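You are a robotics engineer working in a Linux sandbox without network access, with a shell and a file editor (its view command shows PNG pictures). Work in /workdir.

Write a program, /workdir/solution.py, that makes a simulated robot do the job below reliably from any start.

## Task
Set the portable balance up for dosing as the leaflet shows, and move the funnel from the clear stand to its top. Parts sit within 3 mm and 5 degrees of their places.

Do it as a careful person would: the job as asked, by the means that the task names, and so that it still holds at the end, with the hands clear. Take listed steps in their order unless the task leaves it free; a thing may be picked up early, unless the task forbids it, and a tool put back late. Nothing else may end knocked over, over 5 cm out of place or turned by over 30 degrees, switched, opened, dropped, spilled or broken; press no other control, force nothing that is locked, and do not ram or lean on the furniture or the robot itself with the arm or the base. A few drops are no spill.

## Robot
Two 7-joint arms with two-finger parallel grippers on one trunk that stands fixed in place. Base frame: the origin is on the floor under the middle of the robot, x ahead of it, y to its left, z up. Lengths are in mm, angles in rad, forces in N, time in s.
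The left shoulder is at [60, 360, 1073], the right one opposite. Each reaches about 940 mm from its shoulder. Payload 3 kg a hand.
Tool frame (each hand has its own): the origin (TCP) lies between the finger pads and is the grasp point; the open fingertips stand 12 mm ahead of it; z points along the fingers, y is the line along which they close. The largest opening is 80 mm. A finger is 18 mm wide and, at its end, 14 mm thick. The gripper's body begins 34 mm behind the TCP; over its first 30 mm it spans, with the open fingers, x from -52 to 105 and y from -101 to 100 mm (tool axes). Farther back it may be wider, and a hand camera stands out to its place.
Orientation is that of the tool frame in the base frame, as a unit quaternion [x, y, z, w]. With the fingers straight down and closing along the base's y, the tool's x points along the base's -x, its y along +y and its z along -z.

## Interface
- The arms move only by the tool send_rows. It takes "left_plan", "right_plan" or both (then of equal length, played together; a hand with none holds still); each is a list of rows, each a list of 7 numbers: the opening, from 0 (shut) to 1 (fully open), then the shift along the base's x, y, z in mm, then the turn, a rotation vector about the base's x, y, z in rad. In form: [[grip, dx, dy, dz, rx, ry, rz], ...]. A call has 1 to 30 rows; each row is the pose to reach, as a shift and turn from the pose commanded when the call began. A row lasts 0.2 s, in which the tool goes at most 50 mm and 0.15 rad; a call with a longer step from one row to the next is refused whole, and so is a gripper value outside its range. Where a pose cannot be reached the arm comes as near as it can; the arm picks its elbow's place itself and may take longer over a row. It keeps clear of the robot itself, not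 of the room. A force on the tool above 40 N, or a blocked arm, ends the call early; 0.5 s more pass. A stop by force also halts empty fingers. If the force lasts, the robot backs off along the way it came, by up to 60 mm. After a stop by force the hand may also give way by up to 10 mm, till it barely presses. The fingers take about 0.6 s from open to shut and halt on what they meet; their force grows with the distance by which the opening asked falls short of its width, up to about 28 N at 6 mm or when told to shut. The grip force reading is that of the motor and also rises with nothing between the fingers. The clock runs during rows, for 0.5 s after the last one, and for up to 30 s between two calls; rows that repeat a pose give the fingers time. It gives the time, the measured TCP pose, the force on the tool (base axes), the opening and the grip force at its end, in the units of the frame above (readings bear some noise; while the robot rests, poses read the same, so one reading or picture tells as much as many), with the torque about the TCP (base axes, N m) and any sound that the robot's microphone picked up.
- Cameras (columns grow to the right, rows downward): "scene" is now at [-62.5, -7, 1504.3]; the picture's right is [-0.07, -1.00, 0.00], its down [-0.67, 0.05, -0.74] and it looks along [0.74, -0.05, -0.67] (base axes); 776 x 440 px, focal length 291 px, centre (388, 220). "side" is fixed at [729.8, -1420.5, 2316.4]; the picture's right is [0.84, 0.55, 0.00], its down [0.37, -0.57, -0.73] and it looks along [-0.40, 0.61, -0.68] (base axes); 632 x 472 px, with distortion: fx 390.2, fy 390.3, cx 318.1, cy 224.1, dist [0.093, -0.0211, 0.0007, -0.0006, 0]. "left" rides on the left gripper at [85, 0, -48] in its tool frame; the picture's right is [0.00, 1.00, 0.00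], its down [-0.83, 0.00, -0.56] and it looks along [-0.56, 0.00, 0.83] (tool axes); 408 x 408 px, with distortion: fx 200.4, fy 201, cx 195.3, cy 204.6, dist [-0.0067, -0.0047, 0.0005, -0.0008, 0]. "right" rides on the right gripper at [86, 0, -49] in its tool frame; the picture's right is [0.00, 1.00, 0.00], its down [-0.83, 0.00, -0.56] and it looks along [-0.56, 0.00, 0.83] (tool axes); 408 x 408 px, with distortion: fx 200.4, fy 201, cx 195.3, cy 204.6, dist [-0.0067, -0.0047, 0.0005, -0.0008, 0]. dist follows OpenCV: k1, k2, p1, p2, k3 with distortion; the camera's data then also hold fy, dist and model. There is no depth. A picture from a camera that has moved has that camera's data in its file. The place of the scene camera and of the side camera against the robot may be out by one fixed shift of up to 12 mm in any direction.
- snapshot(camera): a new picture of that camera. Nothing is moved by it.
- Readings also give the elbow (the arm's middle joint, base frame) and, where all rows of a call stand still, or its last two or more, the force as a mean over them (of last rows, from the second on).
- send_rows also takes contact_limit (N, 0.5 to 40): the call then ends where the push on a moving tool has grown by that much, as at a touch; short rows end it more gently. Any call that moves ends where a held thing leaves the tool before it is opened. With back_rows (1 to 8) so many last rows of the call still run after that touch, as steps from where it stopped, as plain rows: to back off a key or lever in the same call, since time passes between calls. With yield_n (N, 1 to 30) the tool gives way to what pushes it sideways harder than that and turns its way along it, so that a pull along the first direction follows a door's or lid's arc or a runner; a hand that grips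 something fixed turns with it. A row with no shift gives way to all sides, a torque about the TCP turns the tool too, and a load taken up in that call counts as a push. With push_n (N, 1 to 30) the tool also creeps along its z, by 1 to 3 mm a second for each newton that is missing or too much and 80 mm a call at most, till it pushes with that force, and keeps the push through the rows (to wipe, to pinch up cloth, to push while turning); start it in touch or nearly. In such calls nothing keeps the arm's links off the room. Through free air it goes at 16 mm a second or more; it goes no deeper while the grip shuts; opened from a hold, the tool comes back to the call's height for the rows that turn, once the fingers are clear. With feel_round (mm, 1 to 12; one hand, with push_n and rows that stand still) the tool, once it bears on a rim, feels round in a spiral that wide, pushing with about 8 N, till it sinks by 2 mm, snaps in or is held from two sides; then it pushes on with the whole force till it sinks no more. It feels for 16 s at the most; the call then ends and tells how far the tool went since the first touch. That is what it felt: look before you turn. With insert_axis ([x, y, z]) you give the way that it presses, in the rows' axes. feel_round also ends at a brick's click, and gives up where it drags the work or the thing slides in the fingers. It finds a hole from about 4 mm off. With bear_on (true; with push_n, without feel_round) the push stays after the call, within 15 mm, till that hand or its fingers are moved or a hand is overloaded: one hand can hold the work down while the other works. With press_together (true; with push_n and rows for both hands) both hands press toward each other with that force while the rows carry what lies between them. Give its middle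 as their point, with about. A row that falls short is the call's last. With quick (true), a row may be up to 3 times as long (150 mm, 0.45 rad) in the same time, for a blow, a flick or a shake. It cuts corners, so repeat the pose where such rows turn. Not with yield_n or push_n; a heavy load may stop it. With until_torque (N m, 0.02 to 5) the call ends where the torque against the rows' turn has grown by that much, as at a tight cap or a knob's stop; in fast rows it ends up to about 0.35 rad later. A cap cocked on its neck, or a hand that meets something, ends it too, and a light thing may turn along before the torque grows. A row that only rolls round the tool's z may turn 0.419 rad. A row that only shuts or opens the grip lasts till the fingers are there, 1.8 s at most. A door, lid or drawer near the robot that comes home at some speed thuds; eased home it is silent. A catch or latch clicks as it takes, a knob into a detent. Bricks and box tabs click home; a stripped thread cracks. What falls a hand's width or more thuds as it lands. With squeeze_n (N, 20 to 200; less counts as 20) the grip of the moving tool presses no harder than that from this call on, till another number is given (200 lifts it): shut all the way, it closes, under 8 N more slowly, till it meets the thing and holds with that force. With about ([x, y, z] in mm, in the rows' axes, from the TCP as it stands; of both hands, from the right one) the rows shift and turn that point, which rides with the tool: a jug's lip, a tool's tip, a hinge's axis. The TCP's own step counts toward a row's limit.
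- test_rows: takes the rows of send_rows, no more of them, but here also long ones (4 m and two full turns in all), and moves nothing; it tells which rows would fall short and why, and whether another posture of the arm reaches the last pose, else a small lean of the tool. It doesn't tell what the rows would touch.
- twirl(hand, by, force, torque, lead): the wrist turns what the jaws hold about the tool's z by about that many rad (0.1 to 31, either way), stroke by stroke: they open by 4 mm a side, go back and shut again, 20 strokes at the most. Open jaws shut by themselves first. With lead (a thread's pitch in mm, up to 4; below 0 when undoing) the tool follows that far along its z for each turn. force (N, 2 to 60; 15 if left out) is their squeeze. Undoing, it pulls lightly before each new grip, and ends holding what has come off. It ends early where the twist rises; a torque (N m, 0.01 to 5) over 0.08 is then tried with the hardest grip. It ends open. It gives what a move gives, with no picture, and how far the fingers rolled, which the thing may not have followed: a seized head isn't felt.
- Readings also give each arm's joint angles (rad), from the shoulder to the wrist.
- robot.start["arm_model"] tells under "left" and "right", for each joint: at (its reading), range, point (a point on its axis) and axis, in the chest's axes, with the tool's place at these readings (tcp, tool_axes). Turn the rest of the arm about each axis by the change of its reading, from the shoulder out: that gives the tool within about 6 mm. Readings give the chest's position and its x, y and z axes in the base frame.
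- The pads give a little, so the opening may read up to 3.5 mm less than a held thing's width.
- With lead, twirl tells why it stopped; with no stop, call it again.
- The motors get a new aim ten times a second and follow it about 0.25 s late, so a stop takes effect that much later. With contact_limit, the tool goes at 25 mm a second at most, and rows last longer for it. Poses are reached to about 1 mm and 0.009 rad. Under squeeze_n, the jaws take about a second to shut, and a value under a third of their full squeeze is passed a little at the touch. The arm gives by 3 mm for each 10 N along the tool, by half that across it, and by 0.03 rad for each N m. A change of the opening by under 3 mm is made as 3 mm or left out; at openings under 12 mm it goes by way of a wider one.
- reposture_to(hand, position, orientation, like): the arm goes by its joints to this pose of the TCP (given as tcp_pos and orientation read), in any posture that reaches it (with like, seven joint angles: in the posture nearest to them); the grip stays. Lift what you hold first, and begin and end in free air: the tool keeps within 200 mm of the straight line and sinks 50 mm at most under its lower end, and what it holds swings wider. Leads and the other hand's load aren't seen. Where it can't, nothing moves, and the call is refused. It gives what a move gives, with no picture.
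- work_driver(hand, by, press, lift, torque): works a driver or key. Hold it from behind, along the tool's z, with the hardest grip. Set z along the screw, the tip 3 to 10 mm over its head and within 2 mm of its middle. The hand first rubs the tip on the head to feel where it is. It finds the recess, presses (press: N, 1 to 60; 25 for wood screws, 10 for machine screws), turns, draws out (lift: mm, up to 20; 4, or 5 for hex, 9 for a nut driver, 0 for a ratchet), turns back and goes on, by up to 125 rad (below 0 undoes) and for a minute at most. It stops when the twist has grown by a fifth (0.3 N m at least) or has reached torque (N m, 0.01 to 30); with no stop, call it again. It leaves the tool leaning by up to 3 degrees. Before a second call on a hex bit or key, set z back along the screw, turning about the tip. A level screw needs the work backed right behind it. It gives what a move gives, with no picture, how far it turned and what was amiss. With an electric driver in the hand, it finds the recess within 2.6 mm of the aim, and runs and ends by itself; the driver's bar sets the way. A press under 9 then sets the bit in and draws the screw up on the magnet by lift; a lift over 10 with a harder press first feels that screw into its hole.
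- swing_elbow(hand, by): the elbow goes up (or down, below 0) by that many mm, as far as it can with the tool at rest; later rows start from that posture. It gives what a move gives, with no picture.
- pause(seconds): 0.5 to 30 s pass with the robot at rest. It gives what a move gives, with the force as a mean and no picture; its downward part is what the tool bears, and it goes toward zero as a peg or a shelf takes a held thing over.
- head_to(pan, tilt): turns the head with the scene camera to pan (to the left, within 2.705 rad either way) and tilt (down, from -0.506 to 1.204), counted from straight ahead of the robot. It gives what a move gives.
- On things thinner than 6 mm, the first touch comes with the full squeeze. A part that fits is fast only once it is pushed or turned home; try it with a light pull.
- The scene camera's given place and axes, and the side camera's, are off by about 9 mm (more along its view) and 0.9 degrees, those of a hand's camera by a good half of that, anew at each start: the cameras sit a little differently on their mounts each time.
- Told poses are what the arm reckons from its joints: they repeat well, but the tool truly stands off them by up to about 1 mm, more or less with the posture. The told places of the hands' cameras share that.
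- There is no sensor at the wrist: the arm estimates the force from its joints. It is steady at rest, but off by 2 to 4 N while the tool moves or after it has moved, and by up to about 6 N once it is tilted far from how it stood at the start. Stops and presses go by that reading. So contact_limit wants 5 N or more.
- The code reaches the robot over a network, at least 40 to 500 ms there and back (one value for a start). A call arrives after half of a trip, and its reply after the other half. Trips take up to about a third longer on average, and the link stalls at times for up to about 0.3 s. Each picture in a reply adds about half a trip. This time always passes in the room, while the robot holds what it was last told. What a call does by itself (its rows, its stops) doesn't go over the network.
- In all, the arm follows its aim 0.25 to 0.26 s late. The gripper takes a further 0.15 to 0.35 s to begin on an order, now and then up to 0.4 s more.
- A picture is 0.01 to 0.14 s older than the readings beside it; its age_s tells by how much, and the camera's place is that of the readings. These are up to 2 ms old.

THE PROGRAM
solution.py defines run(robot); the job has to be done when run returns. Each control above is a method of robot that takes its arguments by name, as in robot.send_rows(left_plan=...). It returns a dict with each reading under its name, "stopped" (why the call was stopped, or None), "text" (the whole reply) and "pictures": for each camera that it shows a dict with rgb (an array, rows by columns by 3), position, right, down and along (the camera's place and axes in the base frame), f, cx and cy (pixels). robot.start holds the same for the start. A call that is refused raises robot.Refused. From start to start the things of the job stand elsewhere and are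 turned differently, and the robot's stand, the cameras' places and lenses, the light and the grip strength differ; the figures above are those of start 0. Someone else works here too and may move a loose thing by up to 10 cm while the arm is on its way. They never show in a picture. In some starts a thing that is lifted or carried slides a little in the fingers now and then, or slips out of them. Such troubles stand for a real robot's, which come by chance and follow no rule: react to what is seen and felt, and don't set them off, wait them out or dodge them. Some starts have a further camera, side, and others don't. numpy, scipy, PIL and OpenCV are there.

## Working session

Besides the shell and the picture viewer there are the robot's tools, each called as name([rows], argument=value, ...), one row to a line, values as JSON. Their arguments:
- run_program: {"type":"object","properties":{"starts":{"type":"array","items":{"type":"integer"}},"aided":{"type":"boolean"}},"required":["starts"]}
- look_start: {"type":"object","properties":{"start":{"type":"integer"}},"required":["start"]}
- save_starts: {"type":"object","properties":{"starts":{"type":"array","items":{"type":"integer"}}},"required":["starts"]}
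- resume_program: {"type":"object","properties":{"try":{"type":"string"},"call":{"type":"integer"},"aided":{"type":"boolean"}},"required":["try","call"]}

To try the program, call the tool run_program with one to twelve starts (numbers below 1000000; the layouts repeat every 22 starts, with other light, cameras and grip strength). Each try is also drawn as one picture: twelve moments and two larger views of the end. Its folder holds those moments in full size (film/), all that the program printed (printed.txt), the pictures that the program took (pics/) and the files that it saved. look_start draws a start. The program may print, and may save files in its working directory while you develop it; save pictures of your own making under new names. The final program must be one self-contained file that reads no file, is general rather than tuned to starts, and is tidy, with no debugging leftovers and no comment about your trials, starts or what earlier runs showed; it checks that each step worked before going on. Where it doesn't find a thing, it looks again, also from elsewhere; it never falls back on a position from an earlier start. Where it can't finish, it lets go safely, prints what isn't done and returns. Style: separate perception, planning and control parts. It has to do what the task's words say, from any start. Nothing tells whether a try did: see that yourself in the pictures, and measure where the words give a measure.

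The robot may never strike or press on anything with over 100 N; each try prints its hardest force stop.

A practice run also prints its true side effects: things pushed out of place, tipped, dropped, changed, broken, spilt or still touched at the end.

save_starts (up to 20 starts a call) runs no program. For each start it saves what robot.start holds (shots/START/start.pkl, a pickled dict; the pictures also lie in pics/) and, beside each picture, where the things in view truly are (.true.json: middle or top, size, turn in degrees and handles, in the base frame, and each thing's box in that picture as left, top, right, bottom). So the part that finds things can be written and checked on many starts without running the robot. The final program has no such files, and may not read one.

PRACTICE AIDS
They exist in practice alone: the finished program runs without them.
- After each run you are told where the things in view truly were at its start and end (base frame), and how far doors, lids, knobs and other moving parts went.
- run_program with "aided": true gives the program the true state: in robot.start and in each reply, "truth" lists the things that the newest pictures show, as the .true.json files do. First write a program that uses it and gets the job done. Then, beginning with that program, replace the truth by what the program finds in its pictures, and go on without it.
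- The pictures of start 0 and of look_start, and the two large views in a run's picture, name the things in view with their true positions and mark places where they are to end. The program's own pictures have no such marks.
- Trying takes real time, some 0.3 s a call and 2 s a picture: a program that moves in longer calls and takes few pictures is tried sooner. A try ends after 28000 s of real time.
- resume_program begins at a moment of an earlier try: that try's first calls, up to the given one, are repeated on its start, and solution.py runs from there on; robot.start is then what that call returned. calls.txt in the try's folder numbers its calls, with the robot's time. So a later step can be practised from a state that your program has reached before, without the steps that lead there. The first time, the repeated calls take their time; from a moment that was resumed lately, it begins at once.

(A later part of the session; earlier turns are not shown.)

```bash
cd /workdir; cat src/a_geometry.py src/b_shapes_core.py src/c_shapes.py
```

```text
"""Sets a portable balance up for dosing, in the order of its leaflet.

The pan goes on the spindle, the vial into the pan, the four panes between the posts, the lid on
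the posts, the black cup into the lid's collar and the funnel into the cup.

The file has five parts: geometry, the shapes of the things, perception, planning and control,
followed by the job itself. Lengths are in mm, angles in degrees and forces in N. A pose is a 4 x 4
matrix in the robot's base frame.
"""
import functools
import heapq
import itertools
from dataclasses import dataclass

import cv2
import numpy as np
from scipy.linalg import block_diag
from scipy.ndimage import gaussian_filter1d, maximum_filter
from scipy.spatial import ConvexHull
from scipy.spatial.transform import Rotation

# ======================================================================================
# Geometry
# ======================================================================================

X, Y, Z = np.eye(3)


def unit(v):
    v = np.asarray(v, float)
    return v / np.maximum(np.linalg.norm(v, axis=-1, keepdims=True), 1e-12)


def turn(axis, degrees):
    return Rotation.from_rotvec(np.radians(degrees) * unit(axis)).as_matrix()


def rotvec(rotation):
    return Rotation.from_matrix(rotation).as_rotvec()


def frame(position=(0, 0, 0), rotation=np.eye(3)):
    pose = np.eye(4)
    pose[:3, :3], pose[:3, 3] = rotation, position
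    return pose


def upright(position, yaw=0.0):
    return frame(position, turn(Z, yaw))


def inverse(pose):
    return frame(-pose[:3, :3].T @ pose[:3, 3], pose[:3, :3].T)


def apply(pose, points):
    return np.asarray(points, float) @ pose[:3, :3].T + pose[:3, 3]


def shifted(pose, by):
    return frame(pose[:3, 3] + by, pose[:3, :3])


def raised(pose, by):
    return shifted(pose, by * Z)


def nudged(pose, twist):
    """The pose shifted by twist[:3] and turned about its origin by twist[3:] (rad), in its own axes."""
    return pose @ frame(twist[:3], Rotation.from_rotvec(twist[3:]).as_matrix())


def twist_between(pose, other):
    step = inverse(pose) @ other
    return np.r_[step[:3, 3], rotvec(step[:3, :3])]


def sizes(twist):
    """How far a twist shifts and how far it turns."""
    return np.linalg.norm(twist[:3]), np.degrees(np.linalg.norm(twist[3:]))


def yaw_of(pose):
    return np.degrees(np.arctan2(pose[1, 0], pose[0, 0]))


def lean_of(pose):
    return np.degrees(np.arccos(np.clip(pose[2, 2], -1, 1)))


def wrap(degrees, period=360.0):
    return (degrees + period / 2) % period - period / 2


def distance(pose, other):
    return np.linalg.norm(pose[:3, 3] - other[:3, 3])


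class Solid:
    """A convex body, given by its corners."""

    def __init__(self, corners):
        self.corners = np.asarray(corners, float)
        self.hull = ConvexHull(self.corners)
        planes = np.unique(self.hull.equations.round(4), axis=0)
        self.normals, self.offsets = planes[:, :3], planes[:, 3]
        self.centre = (self.corners.min(0) + self.corners.max(0)) / 2
        self.radius = np.linalg.norm(self.corners - self.centre, axis=1).max()

    def gap(self, points):
        """A lower bound of each point's distance from the body; below zero inside it."""
        return (points @ self.normals.T + self.offsets).max(axis=1)

    def cuts(self, starts, ends, grown=0.0):
        """Whether each line from start to end passes through the body, grown on all sides."""
        a = starts @ self.normals.T + self.offsets - grown
        b = ends @ self.normals.T + self.offsets - grown
        crossing = a / np.where(a == b, 1e-12, a - b)
        enter = np.where((a > 0) & (b <= 0), crossing, 0).max(axis=1)
        leave = np.where((a <= 0) & (b > 0), crossing, 1).min(axis=1)
        return (enter < leave) & ~((a > 0) & (b > 0)).any(axis=1)

    def skin(self):
        """Points all over the surface."""
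        spacing, points = np.clip(self.radius / 14, 5, 14), []
        for a, b, c in self.corners[self.hull.simplices]:
            n = int(2 * max(map(np.linalg.norm, (a - b, b - c, c - a))) / spacing) + 1
            i, j = np.nonzero(np.add.outer(np.arange(n + 1), np.arange(n + 1)) <= n)
            points.append(a + np.outer(i / n, b - a) + np.outer(j / n, c - a))
        points = np.vstack([self.corners] + points)
        _, first = np.unique(np.floor(points / spacing), axis=0, return_index=True)
        return points[first]


def box(xs, ys, zs):
    return Solid(list(itertools.product(xs, ys, zs)))


def drum(*profile):
    """A convex solid of revolution about z; the profile lists (radius, height)."""
    angles = np.linspace(0, 2 * np.pi, 16, endpoint=False)
    return Solid([(r * np.cos(a), r * np.sin(a), z) for r, z in profile for a in angles])


# ======================================================================================
# Shapes
# ======================================================================================

# What sets an edge off in a picture: any change, or the thing's being darker, lighter, greener,
# redder, or both darker and greener than what lies beside it.
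ANY, DARK, LIGHT, GREEN, RED, DARK_GREEN = range(6)

EDGE = np.dtype([("point", float, 3), ("tangent", float, 3), ("outward", float, 3),
                 ("faces", float, (2, 3)), ("cue", int), ("width", float), ("outline", bool)])
EDGE_SPACING = 3.0


def edge_points(points, tangent, outward, faces, cue, width, outline):
    edges = np.zeros(len(points), EDGE)
    edges["point"], edges["tangent"], edges["outward"] = points, unit(tangent), unit(outward)
    edges["faces"][:, 0], edges["faces"][:, 1] = faces
    edges["cue"], edges["width"], edges["outline"] = cue, width, outline
    return edges


def moved(edges, pose):
    edges = edges.copy()
    edges["point"] = apply(pose, edges["point"])
    for key in ("tangent", "outward", "faces"):
        edges[key] = edges[key] @ pose[:3, :3].T
    return edges


def along(a, b):
    a, b = np.asarray(a, float), np.asarray(b, float)
    n = max(1, round(np.linalg.norm(b - a) / EDGE_SPACING))
    return a + np.outer((np.arange(n) + 0.5) / n, b - a), b - a


def corner(a, b, face, other_face, cue):
    """A straight edge between two faces, which counts where it is part of the outline."""
    return edge_points(*along(a, b), np.add(face, other_face), (face, other_face), cue, 0, True)


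def border(a, b, face, outward, cue):
    """The straight border of a patch on a face."""
    return edge_points(*along(a, b), outward, (face, face), cue, 0, False)


def stripe(a, b, face, width, cue):
    """A narrow straight line on a face, or in free air if the face is zero."""
    return edge_points(*along(a, b), Z, (face, face), cue, width, False)


def ring(radius, height, face, cue, width=0.0, outline=False, inward=False):
    """A circle about z on a level face (1 up, -1 down, 0 in glass)."""
    angles = np.linspace(0, 2 * np.pi, round(2 * np.pi * radius / 2.0), endpoint=False)
    radial = np.c_[np.cos(angles), np.sin(angles), 0 * angles]
    outward = radial + face * Z if outline else -radial if inward else radial
    return edge_points(radius * radial + height * Z, np.cross(Z, radial), outward,
                       (face * Z, radial if outline else face * Z), cue, width, outline)


def hoop(radius, height, upper, cue, width=0.0):
    """The upper (1) or lower (-1) border of a band round a wall about z, or a line round that wall."""
    edges = ring(radius, height, 0, cue, width)
    edges["faces"] = edges["outward"][:, None]
    edges["outward"] = upper * Z
    return edges


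def wall_outline(low, high, cue, eye):
    """The two lines along which the eye grazes a round wall between two (radius, height) points."""
    (r0, z0), (r1, z1) = low, high
    grazing = (r0 + (eye[2] - z0) * (r1 - r0) / (z1 - z0)) / max(np.hypot(eye[0], eye[1]), 1e-6)
    if abs(grazing) > 0.97:
        return []
    lines = []
    for sign in (1, -1):
        angle = np.arctan2(eye[1], eye[0]) + sign * np.arccos(grazing)
        radial = np.array([np.cos(angle), np.sin(angle), 0])
        lines.append(border(r0 * radial + z0 * Z, r1 * radial + z1 * Z, 0 * Z, radial, cue))
    return lines


class Shape:
    """What a thing looks like and the room that it takes, in its own frame (z up from its foot).

    The marks are the few level edges by which it is sought from above. It looks the same after a
    turn by the period, which is zero for a round thing."""

    def __init__(self, name, solids, edges=(), walls=(), marks=(), opaque=True, period=360):
        self.name, self.solids, self.walls = name, solids, walls
        self.edges, self.marks = (np.concatenate([np.zeros(0, EDGE), *e]) for e in (edges, marks))
        self.opaque, self.period = opaque, period
        self.corners = np.vstack([solid.corners for solid in solids])
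        self.height = self.corners[:, 2].max()
        self.centres = np.array([solid.centre for solid in solids])
        self.radii = np.array([solid.radius for solid in solids])

    def edges_seen_from(self, eye):
        edges = np.concatenate([self.edges] + [line for wall in self.walls
                                               for line in wall_outline(*wall, eye)])
        sight = unit(eye - edges["point"])
        facing = np.einsum("nfk,nk->nf", edges["faces"], sight)
        in_air = ~edges["faces"].any(axis=(1, 2))
        on_outline = (facing.max(axis=1) > 0) & (facing.min(axis=1) < 0)
        edges = edges[np.where(edges["outline"], on_outline, in_air | (facing[:, 0] > 0.2))]
        if self.opaque and len(edges):
            sight = unit(eye - edges["point"])
            starts = edges["point"] + 1.0 * sight
            behind = edges["point"] + 1.5 * edges["outward"] - 2.0 * sight
            hidden = np.zeros(len(edges), bool)
            for solid in self.solids:
                hidden |= solid.cuts(starts, eye[None], -0.4)
                if not self.period:
                    hidden |= edges["outline"] & solid.cuts(behind, behind - 100 * sight)
            edges = edges[~hidden]
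        return edges
SIDES = ((X, Y), (Y, -X), (-X, -Y), (-Y, X))
DECK, POST_TOP, POST_INNER, POST_OUTER, SLOT = 45.7, 146.0, 49.2, 63.2, 57.1
PLATE = 12.8
RACK_SLOTS = [frame((0, y, 8.0)) for y in (-60, -20, 20, 60)]


def balance_shape():
    """The origin lies under the spindle, and the display is on the side of -x."""
    body = [(x, k * y, z) for k in (-1, 1) for x, y, z in
            ((-136, 76, 0), (76, 76, 0), (-136, 74, 19), (76, 76, 25), (-76, 70, 43), (-68, 70, DECK),
             (70, 70, DECK))]
    solids, edges = [Solid(body)], []
    faces = ((POST_OUTER, 1), (POST_INNER, -1))
    for u, v in SIDES:
        solids.append(Solid([a * u + b * v + z * Z for a, _ in faces for b, _ in faces
                             for z in (DECK, POST_TOP)]))
        for (a, out_a), (b, out_b) in itertools.product(faces, faces):
            foot = a * u + b * v
            edges.append(corner(foot + (DECK + 2) * Z, foot + (POST_TOP - 3) * Z, out_a * u, out_b * v, DARK))
        for p, q in ((u, v), (v, u)):
            foot = SLOT * p + POST_INNER * q
            edges.append(stripe(foot + (DECK + 4) * Z, foot + (POST_TOP - 8) * Z, -q, 4, DARK))
    tray = [border(47.2 * u - 40 * v + DECK * Z, 47.2 * u + 40 * v + DECK * Z, Z, u, DARK) for u, v in SIDES]
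    high, low, left, right = np.array([-86.95, 0, 39.65]), np.array([-112.35, 0, 29.7]), 57.3 * Y, -13.3 * Y
    up = unit(high - low)
    sides = ((high + left, high + right, up), (low + left, low + right, -up),
             (high + left, low + left, Y), (high + right, low + right, -Y))
    display = [border(a, b, np.cross(up, Y), outward, DARK) for a, b, outward in sides]
    green = [border((a - 2 * outward) * (1, 1, 0) + 35 * Z, (b - 2 * outward) * (1, 1, 0) + 35 * Z, Z,
                    outward, GREEN) for a, b, outward in sides]
    return Shape("balance", solids, edges + tray + display + [ring(12.8, 47, 1, ANY)], marks=green + tray)


def pan_shape():
    """Its glossy wall fades into the ground when seen steeply, so the foot counts only from the side."""
    foot = hoop(27.8, 0.6, -1, DARK)
    foot["faces"] = unit(foot["faces"] - 0.25 * Z)
    return Shape("pan", [drum((28, 0), (28, 13)), drum((16.5, 13), (16.5, 26))],
                 [foot, ring(27.65, 12.7, 1, DARK, outline=True), ring(15.9, 26, 1, DARK, outline=True),
                  hoop(14.2, 26, 1, LIGHT)],
                 [((27.8, 2), (27.8, 12), DARK), ((16.5, 15), (16.5, 25), DARK)],
                 [ring(28.5, 7, 1, DARK)], period=0)


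def vial_shape():
    rim = ring(8.75, 57.3, 1, LIGHT, width=2.5)
    return Shape("vial", [drum((12.4, 0), (12.4, 39), (9.5, 57))],
                 [rim, ring(7.5, 57.3, 1, LIGHT, inward=True), hoop(12.4, 35.3, 1, ANY),
                  hoop(12.4, 19.7, -1, ANY), hoop(11.5, 0.5, -1, ANY)],
                 [((12.2, 3), (12.2, 17), ANY), ((12.5, 21), (12.5, 34), ANY),
                  ((12.3, 39), (9.3, 47), ANY), ((9.3, 48), (9.3, 56), ANY)],
                 [rim], opaque=False, period=0)


def pane_shape():
    """The pane spans x and z. Its green edges show from outside, and through the glass from either side."""
    edges = []
    for k, z in ((-1, 1.1), (1, 96.9)):
        edges += [stripe((-51, 0, z), (51, 0, z), face, 3.5, DARK_GREEN) for face in (k * Z, Y, -Y)]
        edges += [stripe((k * 52.8, 0, 5), (k * 52.8, 0, 93), face, 2.5, DARK_GREEN) for face in (k * X, Y, -Y)]
        edges += 4 * [border((j * 53, 0, z - 1), (j * 53, 0, z + 1), face, j * X, DARK_GREEN)
                      for j in (-1, 1) for face in (Y, -Y)]
    top = stripe((-51, 0, 96.9), (51, 0, 96.9), Z, 3.5, GREEN)
    return Shape("pane", [box((-53, 53), (-1.5, 1.5), (0, 98))], edges, marks=[top], opaque=False, period=180)


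def rack_shape():
    """The panes stand across y."""
    edges, marks = [], []
    for (u, v), (out, half) in zip(SIDES, 2 * ((42, 82), (84, 40))):
        a, b = out * u - half * v, out * u + half * v
        edges += [corner(a + 6.3 * Z, b + 6.3 * Z, Z, u, DARK), corner(a, b, -Z, u, DARK)]
        marks.append(border(a + 3 * Z, b + 3 * Z, Z, u, DARK))
    return Shape("rack", [box((-42, 42), (-84, 84), (0, 6.3)), box((-36, 36), (-68, 68), (6.3, 28))],
                 edges, marks=marks, period=180)


def lid_shape():
    lines, edges = [], [ring(24.5, 28.9, 1, LIGHT), ring(17.4, 28.9, 1, DARK)]
    for u, v in SIDES:
        middle, rim = 59.15 * u + PLATE * Z, 67.9 * u + PLATE * Z
        lines.append(stripe(middle - 50 * v, middle + 50 * v, Z, 3.5, RED))
        edges.append(corner(rim - 66 * v, rim + 66 * v, Z, u, ANY))
        edges += 3 * [corner(67.9 * (u + v) + Z, 67.9 * (u + v) + 12 * Z, u, v, ANY)]
    return Shape("lid", [box((-68, 68), (-68, 68), (0, PLATE)), drum((24.5, PLATE), (24.5, 29))],
                 lines + edges, 2 * [((24.5, 15), (24.5, 28), ANY)], lines, period=90)


def cup_shape():
    return Shape("cup", [drum((17, 0), (17, 20)), drum((24, 20), (24, 42))],
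                 [ring(23.75, 42, 1, DARK, outline=True), ring(23.75, 20, -1, DARK, outline=True),
                  ring(16.5, 0.8, -1, DARK, outline=True)],
                 [((23.75, 21), (23.75, 41), DARK), ((16.85, 4), (16.85, 19), DARK)],
                 [ring(25, 32, 1, DARK)], period=0)


def funnel_shape():
    rim = ring(27.1, 91.8, 1, LIGHT, width=2.0)
    return Shape("funnel", [drum((5, 0), (5, 42)), drum((5, 42), (28, 86), (28, 92))],
                 [rim, hoop(27.3, 89.3, -1, LIGHT), *2 * [hoop(5, 0.2, -1, ANY)]],
                 [((5, 2), (5, 36), ANY), ((6.6, 45), (24.9, 80), DARK)], [rim], opaque=False, period=0)


@functools.cache
def hand_shape(opening, whole=True):
    """The gripper in the tool frame: whole, or only those parts that its own camera can see."""
    body = [(j * x, k * 102, z) for x, z in ((14, -34), (24, -45), (31, -75), (31, -126))
            for j in (-1, 1) for k in (-1, 1)]
    solids = [Solid(body)]
    if whole:
        solids += [box((-52, -28), (-16, 16), (-92, -52)), box((70, 105), (-16, 16), (-70, -34)),
                   box((28, 70), (-6, 6), (-62, -48)), drum((52, -126), (52, -280))]
    for k in (-1, 1):
        for sections in (((9, 0, 14, 12), (9, 0, 15, -6)), ((9, 5, 16, -6), (11, 9, 27, -34))):
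            solids.append(Solid([(j * x, k * (opening / 2 + y), z) for x, *ys, z in sections
                                 for j in (-1, 1) for y in ys]))
    return Shape("hand", solids)


BALANCE, PAN, VIAL, PANE = balance_shape(), pan_shape(), vial_shape(), pane_shape()
LID, CUP, FUNNEL, RACK = lid_shape(), cup_shape(), funnel_shape(), rack_shape()
STAND = Shape("stand", [box((-72, 72), (-38, 38), (0, 84))], opaque=False)
FOREARM = Shape("forearm", [drum((45, -60), (75, -25), (70, 400))])

BENCH = Shape("bench", [box((450, 1400), (-1200, 1200), (-200, 0))], opaque=False)
BACK_OF_BENCH = Shape("back of the bench", [box((1020, 1400), (-1200, 1200), (0, 400))], opaque=False)

# The height of each thing's foot over the bench while it waits for its turn, and where else it may
# come to stand after a fall.
WAITING_HEIGHT = {BALANCE: 0, RACK: 0, LID: 0, PAN: 0, CUP: 64, FUNNEL: 24, VIAL: 0}
OTHER_HEIGHTS = {CUP: (0, STAND.height), LID: (RACK.height,)}


@dataclass(eq=False)
class Seat:
    """A part's place on its holder. It enters from straight above, over the given depth, when it is
    lined up within the play (mm and degrees)."""
    name: str
    part: Shape
    holder: Shape
    pose: np.ndarray
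    depth: float
    play: tuple


SEATS = [Seat("the pan on the spindle", PAN, BALANCE, upright((0, 0, 49)), 6, (0.6, 1.5)),
         Seat("the vial in the pan", VIAL, PAN, upright((0, 0, 14)), 12, (0.9, 1.5)),
         *[Seat(f"the {name} pane in its slots", PANE, BALANCE,
                upright((0, 0, DECK), yaw) @ upright((SLOT, 0, 0), 90), POST_TOP - DECK, (0.8, 0.7))
           for name, yaw in (("back", 0), ("right", -90), ("front", 180), ("left", 90))],
         Seat("the lid on the posts", LID, BALANCE, upright((0, 0, 140)), 6, (0.8, 0.8)),
         Seat("the cup in the lid's collar", CUP, LID, upright((0, 0, 10)), 19, (0.8, 1.5)),
         Seat("the funnel in the cup", FUNNEL, CUP, upright((0, 0, -26)), 68, (1.5, 2.0))]
```

```bash
cd /workdir; cat src/d_perception_core.py src/e_fit.py
```

```text
# ======================================================================================
# Perception
# ======================================================================================

@dataclass(eq=False)
class Thing:
    shape: Shape
    pose: np.ndarray

    @property
    def position(self):
        return self.pose[:3, 3]

    def hides(self, points, eye, grown):
        local = inverse(self.pose)
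        points, eye = apply(local, points), apply(local, eye[None])
        hidden = np.zeros(len(points), bool)
        for solid in self.shape.solids:
            hidden |= solid.cuts(points, eye, grown)
        return hidden


def clearance(movers, obstacles, enough):
    """The least gap between the movers and the obstacles, as far as it is under what is enough."""
    least = enough
    for mover, obstacle in itertools.product(movers, obstacles):
        relative = inverse(obstacle.pose) @ mover.pose
        centres = apply(relative, mover.shape.centres)
        for solid in obstacle.shape.solids:
            for i in np.flatnonzero(solid.gap(centres) - mover.shape.radii < least):
                least = min(least, solid.gap(apply(relative, mover.shape.solids[i].skin)).min())
    return least


class Load:
    """A held thing and its pose in the tool frame: as it was meant, as it was taken, and now."""

    def __init__(self, thing, meant, in_hand):
        self.thing, self.meant = thing, meant
        self.taken = self.in_hand = self.between_pads(in_hand)

    def between_pads(self, in_hand):
        """The pads centre the thing, and let it slide and swivel only in their own plane."""
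        slip = twist_between(np.eye(4), in_hand @ inverse(self.meant))
        return nudged(np.eye(4), slip * (1, 0, 1, 0, 1, 0)) @ self.meant


def joined(store, contents):
    """One thing that stands for a store with what it holds."""
    members = [(thing.shape, inverse(store.pose) @ thing.pose) for thing in (store, *contents)]
    return Thing(Shape(store.shape.name, store.shape.solids, [moved(shape.edges, pose) for shape, pose in members],
                       marks=[moved(shape.marks, pose) for shape, pose in members]), store.pose)


class View:
    """A picture, the camera that took it and what stood in its way."""

    def __init__(self, camera, picture, mount, blockers=()):
        self.camera, self.blockers = camera, list(blockers)
        axes = np.array([picture[k] for k in ("right", "down", "along")], float).T
        self.told = frame(picture["position"], Rotation.from_matrix(axes).as_matrix())
        self.pose = self.told @ mount
        self.focal = np.array([picture["f"], picture.get("fy", picture["f"])], float)
        self.middle = np.array([picture["cx"], picture["cy"]], float)
        self.lens = np.array(picture.get("dist", np.zeros(5)), float)
        rgb = np.asarray(picture["rgb"], np.float32)[..., :3]
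        self.size = np.array(rgb.shape[1::-1])
        self.rgb = rgb / self.white_point(rgb)

    @staticmethod
    def white_point(rgb):
        """The colour of the bright, plain surfaces that fill most of a picture."""
        pixels = rgb[::3, ::3].reshape(-1, 3)
        brightness = pixels.sum(axis=1)
        low, high = np.percentile(brightness, (50, 90))
        return np.median(pixels[(brightness >= low) & (brightness <= high)], axis=0).clip(20)

    @property
    def eye(self):
        return self.pose[:3, 3]

    def project(self, points):
        """Pixels of points in the base frame, and their depths."""
        local = (points - self.eye) @ self.pose[:3, :3]
        depth = local[..., 2]
        x, y = np.moveaxis((local[..., :2] / np.maximum(depth, 1.0)[..., None]).clip(-2, 2), -1, 0)
        k1, k2, p1, p2, k3 = self.lens
        r2 = x * x + y * y
        radial = 1 + r2 * (k1 + r2 * (k2 + r2 * k3))
        flat = np.stack([x * radial + 2 * p1 * x * y + p2 * (r2 + 2 * x * x),
                         y * radial + 2 * p2 * x * y + p1 * (r2 + 2 * y * y)], axis=-1)
        return flat * self.focal + self.middle, depth

    def shows(self, pixels, depth, margin=3):
        return (depth > 20) & (pixels > margin).all(-1) & (pixels < self.size - 1 - margin).all(-1)

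    def clear(self, points, others=()):
        """Whether each point is in the picture, with nothing opaque before it and no finger just behind it."""
        seen = self.shows(*self.project(points))
        behind = points + 40 * unit(points - self.eye)
        for things, ends, grown in ((self.blockers, behind, 2.5), (others, points, -0.5)):
            for thing in things:
                if thing.shape.opaque and seen.any():
                    seen[seen] = ~thing.hides(ends[seen], self.eye, grown)
        return seen

    def edges_of(self, thing, others=()):
        """The thing's edges that this view should show, in the base frame."""
        edges = moved(thing.shape.edges_seen_from(apply(inverse(thing.pose), self.eye)), thing.pose)
        return edges[self.clear(edges["point"], [o for o in others if o is not thing])]

    def across(self, edges):
        """For each edge point: its pixel, the outward normal in the picture, how far the pixel moves
        along that normal for a step of the point, and the pixels for each mm along the edge."""
        pixels, _ = self.project(edges["point"])
        slope = (self.project(edges["point"][:, None] + 0.01 * np.eye(3))[0] - pixels[:, None]) / 0.01
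        tangent = np.einsum("nk,nkc->nc", edges["tangent"], slope)
        normal = unit(tangent[:, ::-1] * (1, -1))
        gradient = np.einsum("nkc,nc->nk", slope, normal)
        sign = np.where((gradient * edges["outward"]).sum(axis=1) < 0, -1, 1)[:, None]
        return pixels, normal * sign, gradient * sign, np.linalg.norm(tangent, axis=1)

    def sample(self, pixels):
        pixels = pixels.astype(np.float32)
        return cv2.remap(self.rgb, pixels[..., 0], pixels[..., 1], cv2.INTER_LINEAR,
                         borderMode=cv2.BORDER_REPLICATE)


# For each cue, the mix of red, green and blue that is high on the thing's side of an edge.
CUE_MIX = np.array([[0, 0, 0], [-1 / 3] * 3, [1 / 3] * 3, [-1.2, 1.2, 0], [1, -1, 0], [-1.2, 0.85, 0]])
PROFILE_STEP = 0.5
FAINTEST_EDGE = 0.007
FINEST_DETAIL = 0.8


def edge_responses(view, edges, pixels, normals, scale, reach):
    """How well the picture matches each edge point at offsets along its normal, up to reach pixels."""
    grain = max(FINEST_DETAIL * np.median(scale), 1)
    half_width = np.maximum(edges["width"] * scale / grain / 2, 1.0) / PROFILE_STEP
    n = int((reach / grain + 1.5) / PROFILE_STEP)
    pad = int(half_width.max()) + 6
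    offsets = np.arange(-n - pad, n + pad + 1) * PROFILE_STEP * grain
    line = pixels[:, None] + offsets[:, None] * normals[:, None]
    sideways = (normals[:, ::-1] * (grain, -grain))[:, None]
    profile = sum(view.sample(line + k * sideways) for k in (-1, 0, 1)) / 3
    linked = ((np.linalg.norm(np.diff(edges["point"], axis=0), axis=1) < 1.5 * EDGE_SPACING)
              & ((normals[1:] * normals[:-1]).sum(axis=1) > 0.9))
    for _ in range(3):
        evened = np.diff(profile, axis=0) * linked[:, None, None] / 3
        profile[:-1] += evened
        profile[1:] -= evened
    slope = gaussian_filter1d(profile, 0.7 / PROFILE_STEP, axis=1, order=1) / PROFILE_STEP
    fall = -np.einsum("nsc,nc->ns", slope, CUE_MIX[edges["cue"]])
    fall = np.where((edges["cue"] == ANY)[:, None], np.sqrt((slope ** 2).mean(axis=2)), fall)
    index = np.arange(pad, pad + 2 * n + 1)[None]
    half = np.round(half_width).astype(int)[:, None]
    ridge = (np.take_along_axis(fall, index + half, 1) - np.take_along_axis(fall, index - half, 1)) / 2
    return offsets[index[0]], np.where((edges["width"] > 0)[:, None], ridge, fall[:, index[0]])


def match_edges(view, edges, tolerance):
    """Seeks each edge point in the picture, within some tolerance (pixels) of its expected place.

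    Gives the offsets found (nan for none), their weights, and the gradients of View.across."""
    pixels, normals, gradient, stretch = view.across(edges)
    offsets, response = edge_responses(view, edges, pixels, normals,
                                       np.linalg.norm(gradient, axis=1), 2 * tolerance)
    before, at, after = response[:, :-2], response[:, 1:-1], response[:, 2:]
    peak = (at > before) & (at >= after) & (at > FAINTEST_EDGE)
    merit = np.where(peak, at * np.exp(-0.5 * (offsets[1:-1] / tolerance) ** 2), 0)
    best = (np.arange(len(edges)), merit.argmax(axis=1))
    before, at, after = before[best], at[best], after[best]
    fine = 0.5 * (before - after) / np.minimum(before - 2 * at + after, -1e-9)
    found = np.where(peak[best], offsets[1:-1][best[1]] + (offsets[1] - offsets[0]) * fine, np.nan)
    firmness = at.clip(1e-6) ** 2 / (at.clip(1e-6) ** 2 + (2.5 * FAINTEST_EDGE) ** 2)
    return found, firmness * np.minimum(stretch, 1.0), gradient


def slack(shift, turn_by, pivot=np.eye(4)):
    """How far a pose may be off: shifts along and turns about the axes of a pivot in the thing's own
    frame. The result is the covariance of the thing's twist."""
    axes = pivot[:3, :3]
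    lever = np.block([[axes, np.cross(pivot[:3, 3], axes.T).T], [0 * axes, axes]])
    spread = lever * np.r_[np.broadcast_to(shift, 3), np.radians(np.broadcast_to(turn_by, 3))]
    return spread @ spread.T


ON_BENCH = slack((8, 8, 0.05), (0.01, 0.01, 8))
IN_RACK, LOOSE_IN_RACK = slack((0.3, 0.5, 0.05), (0.5, 0.01, 0.5)), slack((3, 0.5, 0.05), (1.5, 0.01, 0.5))
VIEW_SLACK, LONE_VIEW_SLACK = slack(0.6, 0.1), slack(1.2, 0.2)
MOUNT_SLACK = slack((5, 5, 8), 0.6)
BENCH_SLACK = 15.0
EDGE_BIAS, SHAPE_ERROR = 0.4, 1.2
COARSE_TO_FINE = (6, 4, 2.5, 1.5, 1, 0.5)


def pixel_slopes(pose, points, gradient):
    """How each edge point's pixel moves along its normal when the pose is nudged."""
    gradient = gradient @ pose[:3, :3]
    return np.c_[gradient, np.cross(apply(inverse(pose), points), gradient)]


def pixel_tolerance(view, thing, tolerance):
    return float(np.clip(tolerance * view.focal[0] / distance(view.pose, thing.pose), 1, 12))


def fit(views, slacks, others=(), tolerances=COARSE_TO_FINE, view_slack=None, mounts=None):
    """Moves the things, each within about its slack, till their edges lie on those in the pictures.

    Blur may make a thing look a little too large or too small in each view, which is allowed for.
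    With a slack of their own, the views give a little, too. With mounts, these and the height of the
    bench are fitted as well, and the result is how much higher the bench is than it was taken to be."""
    things = list(slacks)
    scene = things + [other for other in others if other not in slacks]
    priors = {thing: (thing.pose, slacks[thing]) for thing in things}
    if view_slack is not None:
        priors.update({view: (np.eye(4), view_slack) for view in views})
    if mounts:
        priors.update({camera: (np.eye(4), MOUNT_SLACK) for camera in mounts})
    columns = {key: slice(6 * i, 6 * i + 6) for i, key in enumerate(priors)}
    sightings = list(itertools.product(views, things))
    stiffness = block_diag(*[np.linalg.inv(given) for _, given in priors.values()], BENCH_SLACK ** -2,
                           np.eye(len(sightings)) / EDGE_BIAS ** 2)
    state = np.zeros(6 * len(priors) + 1)
    view_poses = {view: view.told if mounts else view.pose for view in views}

    def current(key):
        return nudged(priors[key][0], state[columns[key]]) if key in priors else np.eye(4)

    def update():
        for thing in things:
            thing.pose = raised(current(thing), state[-1])
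        for view in views:
            view.pose = view_poses[view] @ current(view.camera) @ current(view)

    for camera in mounts or ():
        state[columns[camera]] = twist_between(np.eye(4), mounts[camera])
    for tolerance in tolerances:
        blocks = []
        for i, (view, thing) in enumerate(sightings):
            edges = view.edges_of(thing, scene)
            if len(edges) < 6:
                continue
            pixels = pixel_tolerance(view, thing, tolerance)
            found, weight, gradient = match_edges(view, edges, pixels)
            slopes = np.zeros((len(edges), len(stiffness)))
            noise = np.hypot(1, SHAPE_ERROR * np.linalg.norm(gradient, axis=1))
            slopes[:, len(state) + i] = (edges["width"] == 0) * noise
            slopes[:, columns[thing]] = pixel_slopes(thing.pose, edges["point"], gradient)
            for key in {view, view.camera} & set(priors):
                slopes[:, columns[key]] = -pixel_slopes(view.pose, edges["point"], gradient)
            slopes[:, len(state) - 1] = gradient[:, 2] if mounts else 0
            seen = np.isfinite(found)
            blocks.append((slopes[seen], found[seen], (weight / noise ** 2)[seen], np.full(seen.sum(), 0.6 * pixels)))
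        if not blocks:
            break
        slopes, found, weight, scatter = map(np.concatenate, zip(*blocks))
        step, pull = np.zeros(len(stiffness)), stiffness[:, :len(state)] @ state
        for loose in (3, 1.5, 1, 1):
            weighted = slopes.T * (weight / (1 + ((found - slopes @ step) / (loose * scatter)) ** 2))
            step = np.linalg.solve(weighted @ slopes + stiffness, weighted @ found - pull)
        state += step[:len(state)]
        update()
    for camera in mounts or ():
        mounts[camera] = current(camera)
    return state[-1]


def support(views, thing, others=()):
    """The share of the thing's edges that the pictures show just where they should be."""
    matched, expected = 0.0, 0.0
    for view in views:
        edges = view.edges_of(thing, others)
        if len(edges):
            pixels = pixel_tolerance(view, thing, 0.7)
            found, weight, _ = match_edges(view, edges, pixels)
            matched += np.nansum(weight * np.exp(-(found / pixels) ** 2))
            expected += np.minimum(view.across(edges)[3], 1).sum()
    return matched / (expected + 10)


MAP_STEP = 2.0
DIRECTIONS = 16
CLEAR_CONTRAST = 0.05


def mark_maps(views, grid, cue, width, tolerance):
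    """For each direction, a map of how plainly the views show a mark on the level grid of points."""
    total, count = np.zeros((DIRECTIONS, *grid.shape[:2]), np.float32), 0.5
    window = np.ones((2 * round(tolerance / MAP_STEP) + 1,) * 2, np.uint8)
    for view in views:
        coarse = grid[::4, ::4]
        seen = view.clear(coarse.reshape(-1, 3)).reshape(coarse.shape[:2]).astype(np.float32)
        seen = cv2.resize(cv2.erode(seen, np.ones((3, 3))), grid.shape[1::-1], interpolation=cv2.INTER_NEAREST)
        image = cv2.GaussianBlur(view.sample(view.project(grid)[0]) @ CUE_MIX[cue].astype(np.float32), (0, 0), 0.6)

        def beside(angle):
            offset = (width / 2 + 3) / MAP_STEP * np.array([np.sin(angle), np.cos(angle)])
            return cv2.warpAffine(image, np.c_[np.eye(2), -offset], image.shape[::-1],
                                  borderMode=cv2.BORDER_REPLICATE)

        around = [beside(2 * np.pi * k / DIRECTIONS) for k in range(DIRECTIONS)]
        for k in range(DIRECTIONS):
            out, left, back, right = (around[(k + i * DIRECTIONS // 4) % DIRECTIONS] for i in range(4))
            contrast = image - np.maximum(out, back) if width else back - out
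            contrast = np.maximum(contrast - 0.7 * np.abs(left - right), 0)
            total[k] += seen * cv2.dilate(contrast / (contrast + CLEAR_CONTRAST), window)
        count = count + seen
    return total / count


def search(views, shape, foot, area, tolerance, most=5):
    """The likeliest upright poses of the shape, with its foot at that height and within the area
    (least and greatest x and y). Its marks may lie off by the tolerance."""
    pad = int(np.hypot(*shape.marks["point"][:, :2].T).max() / MAP_STEP) + 2
    xs, ys = (np.arange(low - pad * MAP_STEP, high + pad * MAP_STEP, MAP_STEP) for low, high in area)
    yaws = np.arange(0, shape.period or 1, 4.0)
    size = len(xs) - 2 * pad, len(ys) - 2 * pad
    scores = np.zeros((len(yaws), *size), np.float32)
    kinds = np.c_[shape.marks["point"][:, 2], shape.marks["cue"], shape.marks["width"]].round(1)
    for kind in np.unique(kinds, axis=0):
        marks = shape.marks[(kinds == kind).all(axis=1)]
        marks = marks[::len(marks) // 48 + 1]
        grid = np.stack(np.meshgrid(xs, ys, [foot + kind[0]], indexing="ij"), axis=-1)[:, :, 0]
        maps = mark_maps(views, grid, int(kind[1]), kind[2], tolerance)
        normals = np.cross(marks["tangent"], Z) if kind[2] else marks["outward"]
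        for score, yaw in zip(scores, yaws):
            cells = np.round(apply(upright((0, 0, 0), yaw), marks["point"])[:, :2] / MAP_STEP).astype(int) + pad
            angles = np.degrees(np.arctan2(normals[:, 1], normals[:, 0])) + yaw
            for (i, j), k in zip(cells, np.round(angles * DIRECTIONS / 360).astype(int) % DIRECTIONS):
                score += maps[k, i:i + size[0], j:j + size[1]] / len(marks)
    best = cv2.GaussianBlur(scores.max(axis=0), (0, 0), 1.0)
    peaks = np.argwhere(best == maximum_filter(best, size=15))
    peaks = sorted(peaks, key=lambda peak: -best[tuple(peak)])[:most]
    return [upright((xs[i + pad], ys[j + pad], foot), yaws[scores[:, i, j].argmax()]) for i, j in peaks]
```

```bash
cd /workdir; cat src/e_scene.py src/f_planning_core.py
```

```text
USUAL_BENCH_HEIGHT = 725.0
WORK_AREA = ((520, 1040), (-520, 420))
TOLERANCE = (3.0, 5.0)
MOST_OVERLAP = 6.0
# The support that a thing needs to count as seen; glass shows fewer of its edges.
ENOUGH_SUPPORT = {"balance": 0.35, "lid": 0.42, "rack": 0.35, "pane": 0.3, "pan": 0.3, "cup": 0.36,
                  "funnel": 0.19, "vial": 0.27}


class Scene:
    """What is known of the bench and the things on it, and of how the cameras sit on the hands."""

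    def __init__(self):
        self.bench = USUAL_BENCH_HEIGHT
        self.mounts = {"left": np.eye(4), "right": np.eye(4)}
        self.waiting = {shape: [Thing(shape, np.eye(4))] for shape in WAITING_HEIGHT}
        self.waiting[PANE] = [Thing(PANE, slot) for slot in RACK_SLOTS]
        self.balance, self.rack = self.waiting[BALANCE][0], self.waiting[RACK][0]
        self.stand = Thing(STAND, np.eye(4))
        self.unfound = [self.waiting[shape][0] for shape in WAITING_HEIGHT]
        self.seated = {}

    @property
    def things(self):
        return [*itertools.chain(*self.waiting.values()), *self.seated.values(), self.stand]

    def obstacles(self, *left_out):
        furniture = [Thing(shape, frame(self.bench * Z)) for shape in (BENCH, BACK_OF_BENCH)]
        return [thing for thing in self.things if thing not in left_out] + furniture

    def holder_of(self, seat):
        return next(thing for thing in (self.balance, *self.seated.values()) if thing.shape is seat.holder)

    def place_of(self, seat):
        return self.holder_of(seat).pose @ seat.pose

    def company(self, thing):
        """The things that move when this one is moved."""
        groups = ([self.balance, *self.seated.values()], [self.rack, *self.waiting[PANE]],
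                  [self.stand, *self.waiting[CUP], *self.waiting[FUNNEL]])
        return next((group for group in groups if thing in group), [thing])

    def move(self, thing, pose):
        step = pose @ inverse(thing.pose)
        for member in self.company(thing):
            member.pose = step @ member.pose

    def stand_in(self, thing):
        """A copy of the thing to try poses with; the rack's has the panes in it."""
        return joined(thing, self.waiting[PANE]) if thing is self.rack else Thing(thing.shape, thing.pose)

    def is_seen(self, views, thing, others=None):
        return support(views, thing, others or self.things) >= ENOUGH_SUPPORT[thing.shape.name]

    def calibrate(self, views):
        """Fits the cameras' mounts and the bench's height to the things that are easy to see."""
        for view in views:
            view.pose = view.told @ self.mounts[view.camera]
        plain = []
        for shape in (BALANCE, RACK, LID, PAN, CUP):
            model = self.stand_in(self.waiting[shape][0]).shape
            plain += [Thing(model, pose) for pose in
                      search(views, model, self.bench + WAITING_HEIGHT[shape], WORK_AREA, 4, 1)]
        for tolerances in ((8, 6, 4, 3, 2), (2, 1.5, 1, 1)):
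            self.bench += fit(views, dict.fromkeys(plain, ON_BENCH), (), tolerances, VIEW_SLACK, self.mounts)
            plain = [thing for thing in plain if self.is_seen(views, thing, plain)]

    def seek(self, views, thing):
        """Searches the whole work area for a waiting thing."""
        if thing.shape is PANE:
            return self.seek_pane(views, thing)
        model, heights, known = self.stand_in(thing).shape, [WAITING_HEIGHT[thing.shape]], thing not in self.unfound
        heights += OTHER_HEIGHTS.get(thing.shape, ()) if known else ()
        poses = [pose for height in heights for pose in search(views, model, self.bench + height, WORK_AREA, 1.5, 8)]
        pose = self.best_of(views, thing, poses + known * [thing.pose], ON_BENCH)
        if pose is None:
            return False
        pose = nearest_like(model, pose, thing.pose)
        if thing is self.rack or known and abs(pose[2, 3] - thing.position[2]) < 5:
            self.move(thing, pose)
        thing.pose = pose
        if not known:
            self.unfound.remove(thing)
            if thing.shape in (CUP, FUNNEL):
                self.place_stand()
        return True

    def seek_pane(self, views, pane):
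        """Searches for the rack, and then for the pane in the slots that no other pane takes up."""
        self.seek(views, self.rack)
        slots = [self.rack.pose @ slot for slot in RACK_SLOTS]
        free = [slot for slot in slots
                if all(distance(slot, other.pose) > 15 for other in self.waiting[PANE] if other is not pane)]
        pose = self.best_of(views, pane, free, LOOSE_IN_RACK)
        if pose is not None:
            pane.pose = pose
        return pose is not None

    def best_of(self, views, thing, guesses, freedom):
        """The thing's pose, refined from the best of the guesses; None if the views bear none of them out."""
        model, others = self.stand_in(thing).shape, self.obstacles(thing)
        trials = [Thing(model, guess) for guess in guesses]
        for trial in trials:
            fit(views, {trial: freedom}, others, COARSE_TO_FINE[1:])
        strangers = [other for other in self.things if other not in self.company(thing)]
        trials = [trial for trial in trials if clearance([trial], strangers, 0) > -MOST_OVERLAP]
        best = max(trials, key=lambda trial: support(views, trial, others), default=None)
        return best.pose if best and self.is_seen(views, best, others) else None

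    def confirm(self, views, thing):
        """Refines a waiting thing's pose, if the views show it about where it was."""
        if thing.shape is PANE:
            self.confirm(views, self.rack)
        trial, others = self.stand_in(thing), self.obstacles(thing)
        if thing.shape is PANE:
            fit(views, {trial: IN_RACK}, others, COARSE_TO_FINE[2:])
        else:
            fit(views, {trial: ON_BENCH}, others, view_slack=LONE_VIEW_SLACK)
        if distance(trial.pose, thing.pose) > 8 or not self.is_seen(views, trial, others):
            return False
        if thing in (self.balance, self.rack):
            self.move(thing, trial.pose)
        thing.pose = trial.pose
        return True

    def place_stand(self):
        """Infers the clear stand from the cup and the funnel in it."""
        cup, funnel = self.waiting[CUP][0].position, self.waiting[FUNNEL][0].position
        (x, y, _), line = (cup + funnel) / 2, cup - funnel
        self.stand.pose = upright((x, y, self.bench), np.degrees(np.arctan2(line[1], line[0])))

    def fit_with_holder(self, views, part, freedom, seat, tolerances):
        """Fits the part together with its holder and the balance, so that the errors common to them drop out."""
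        slacks = {self.holder_of(seat): slack((1.5, 1.5, 0.7), (0.2, 0.2, 1)),
                  self.balance: slack((1.5, 1.5, 0.3), (0.1, 0.1, 1)), part: freedom}
        foot = self.balance.position[2]
        fit(views, slacks, self.things, tolerances, VIEW_SLACK)
        self.balance.pose = upright((*self.balance.position[:2], foot), yaw_of(self.balance.pose))

    def measure_held(self, views, load, tool, seat):
        """Measures how the part lies in the fingers, where it may have slid. Tells whether it was seen."""
        part, holder = load.thing, self.holder_of(seat)
        in_fingers = slack((2, 0.5, 3), (0.2, 0.6, 0.15), inverse(load.taken))
        trials = [Thing(part.shape, raised(tool @ load.taken, -slide)) for slide in range(0, 26, 5)]
        for trial in trials:
            fit(views, {trial: in_fingers}, self.things, COARSE_TO_FINE[1:-1])
        best = max(trials, key=lambda trial: support(views, trial, self.things))
        part.pose = tool @ load.between_pads(inverse(tool) @ best.pose)
        self.fit_with_holder(views, part, in_fingers, seat, COARSE_TO_FINE[1:])
        load.in_hand = inverse(tool) @ part.pose
        return self.is_seen(views, part) and self.is_seen(views, holder, self.things + [part])

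    def measure_seated(self, views, part, seat):
        """How far a part that was let go lies from its seat, in mm and degrees; inf if it isn't there."""
        middle = frame(part.shape.height / 2 * Z)
        place = nearest_like(part.shape, self.place_of(seat), part.pose)
        trials = [Thing(part.shape, raised(place, height)) for height in (0, 0, seat.depth / 2)]
        for trial, freedom, first in zip(trials, (1.5, 3, 3), (3, 0, 0)):
            fit(views, {trial: slack(freedom, freedom, middle)}, self.things, COARSE_TO_FINE[first:])
        part.pose = max(trials, key=lambda trial: support(views, trial, self.things)).pose
        self.fit_with_holder(views, part, slack(1, 1, middle), seat, COARSE_TO_FINE[3:])
        if not self.is_seen(views, part):
            return np.inf, np.inf
        place = nearest_like(part.shape, self.place_of(seat), part.pose)
        return sizes(twist_between(place @ middle, part.pose @ middle))


def nearest_like(shape, place, pose):
    """Of the poses in which the shape fills the place alike, the one that is turned most like the pose."""
    relative = place[:3, :3].T @ pose[:3, :3]
    spin = np.degrees(np.arctan2(relative[1, 0] - relative[0, 1], relative[0, 0] + relative[1, 1]))
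    return place @ upright((0, 0, 0), spin - wrap(spin, shape.period) if shape.period else spin)

# ======================================================================================
# Planning
# ======================================================================================

SIDE_SIGN = {"left": 1, "right": -1}
FINGERS_DOWN = np.diag([-1.0, 1.0, -1.0])
CAMERA_IN_TOOL = frame((85.5, 0, -48.5), np.array([[0, 1, 0], [-0.8265, 0, -0.563], [-0.563, 0, 0.8265]]).T)
CAMERA_PITCH = 34.3
UPPER_ARM, LOWER_ARM, WRIST_OFFSET, TOOL_LENGTH = 326.6, 392.8, 88.0, 207.0
ROLL_RANGE = (-192, 100)
FOREARM_KINK, LEAST_BEND, LEAST_STRETCH = 12.0, 15.0, 330.0


def tool_turn(heading, tilt, lean=0.0):
    """The tool's orientation. Untilted, the fingers point down and the camera looks toward the
    heading. The tilt swings the fingers toward the heading, about the line along which they close."""
    return Rotation.from_euler("ZYX", (heading, -tilt, lean), degrees=True).as_matrix() @ FINGERS_DOWN


def looking_at(target, away, heading, pitch):
    """The tool pose that has its camera that far from the target, pitched that far from straight down."""
    rotation = tool_turn(heading, pitch - CAMERA_PITCH)
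    camera = frame(rotation=rotation) @ CAMERA_IN_TOOL
    return frame(target - away * camera[:3, 2] - camera[:3, 3], rotation)


def forearm_thing(wrist, elbow):
    axis = unit(elbow - wrist)
    across = unit(np.cross(Z, axis))
    return Thing(FOREARM, frame(wrist, np.c_[across, np.cross(axis, across), axis]))


class Reach:
    """Where one arm can go with its elbow up."""

    def __init__(self, side, shoulder):
        self.sign, self.shoulder = SIDE_SIGN[side], np.asarray(shoulder, float)

    def spare(self, pose):
        """How much farther the arm could stretch."""
        to_shoulder = self.shoulder - apply(pose, -TOOL_LENGTH * Z)
        axial = to_shoulder @ pose[:3, 2]
        radial = np.sqrt(max(to_shoulder @ to_shoulder - axial ** 2, 0))
        return UPPER_ARM + LOWER_ARM - np.hypot(axial, radial - WRIST_OFFSET)

    def wrist_and_elbow(self, pose, rounds=2):
        flange, axis = apply(pose, -TOOL_LENGTH * Z), pose[:3, 2]
        elbow = self.shoulder
        for _ in range(rounds):
            back = elbow - flange
            wrist = flange + WRIST_OFFSET * unit(back - (back @ axis) * axis)
            line = wrist - self.shoulder
            length = np.linalg.norm(line)
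            part = (UPPER_ARM ** 2 - LOWER_ARM ** 2 + length ** 2) / (2 * length)
            up = unit(Z - line * line[2] / length ** 2)
            elbow = self.shoulder + part * line / length + np.sqrt(max(UPPER_ARM ** 2 - part ** 2, 0)) * up
        return wrist, elbow

    def angles(self, pose):
        """Heading, tilt and lean of the tool, with the heading counted the way that the wrist rolls."""
        heading, pitch, lean = Rotation.from_matrix(pose[:3, :3] @ FINGERS_DOWN).as_euler("ZYX", degrees=True)
        line = pose[:3, 3] - self.shoulder
        middle = np.degrees(np.arctan2(line[1], line[0])) + self.sign * np.mean(ROLL_RANGE)
        return np.array([middle + wrap(heading - middle), -pitch, lean])

    def allows(self, pose, spare):
        """Whether the pose is in reach, with the wrist's joints away from their ends."""
        if self.spare(pose) < spare:
            return False
        wrist, elbow = self.wrist_and_elbow(pose)
        outward = unit(unit(wrist - elbow) + unit(wrist - self.shoulder)) @ pose[:3, :3]
        middle = np.mean(ROLL_RANGE)
        roll = middle + wrap(-self.sign * np.degrees(np.arctan2(outward[1], -outward[0])) - middle)
        return (ROLL_RANGE[0] < roll < ROLL_RANGE[1] and outward[2] < np.cos(np.radians(20))
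                and np.linalg.norm(wrist - self.shoulder) > LEAST_STRETCH)

    def bend(self, pose):
        """The angle by which the hand hangs below the forearm's line. Near zero, the wrist may flip."""
        forearm = unit(np.subtract(*self.wrist_and_elbow(pose, 1)))
        below = unit(forearm * forearm[2] - Z)
        return np.degrees(np.arctan2(pose[:3, 2] @ below, pose[:3, 2] @ forearm)) - FOREARM_KINK

    def eased(self, pose):
        """The pose with as much of its tilt taken back as keeps the wrist from flipping."""
        heading, tilt, lean = self.angles(pose)
        poses = (frame(pose[:3, 3], tool_turn(heading, share * tilt, lean)) for share in np.linspace(1, 0, 26))
        return next((pose for pose in poses if self.bend(pose) > LEAST_BEND), pose)

    def line(self, start, end, step=25.0, swing=6.0):
        """Poses from start (left out) to end, at most a step and a swing apart."""
        first, last = self.angles(start), self.angles(end)
        n = int(max(distance(start, end) / step, np.linalg.norm(last - first) / swing)) + 1
        return [frame(start[:3, 3] + k * (end - start)[:3, 3], tool_turn(*(first + k * (last - first))))
                for k in np.arange(1, n + 1) / n]
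```

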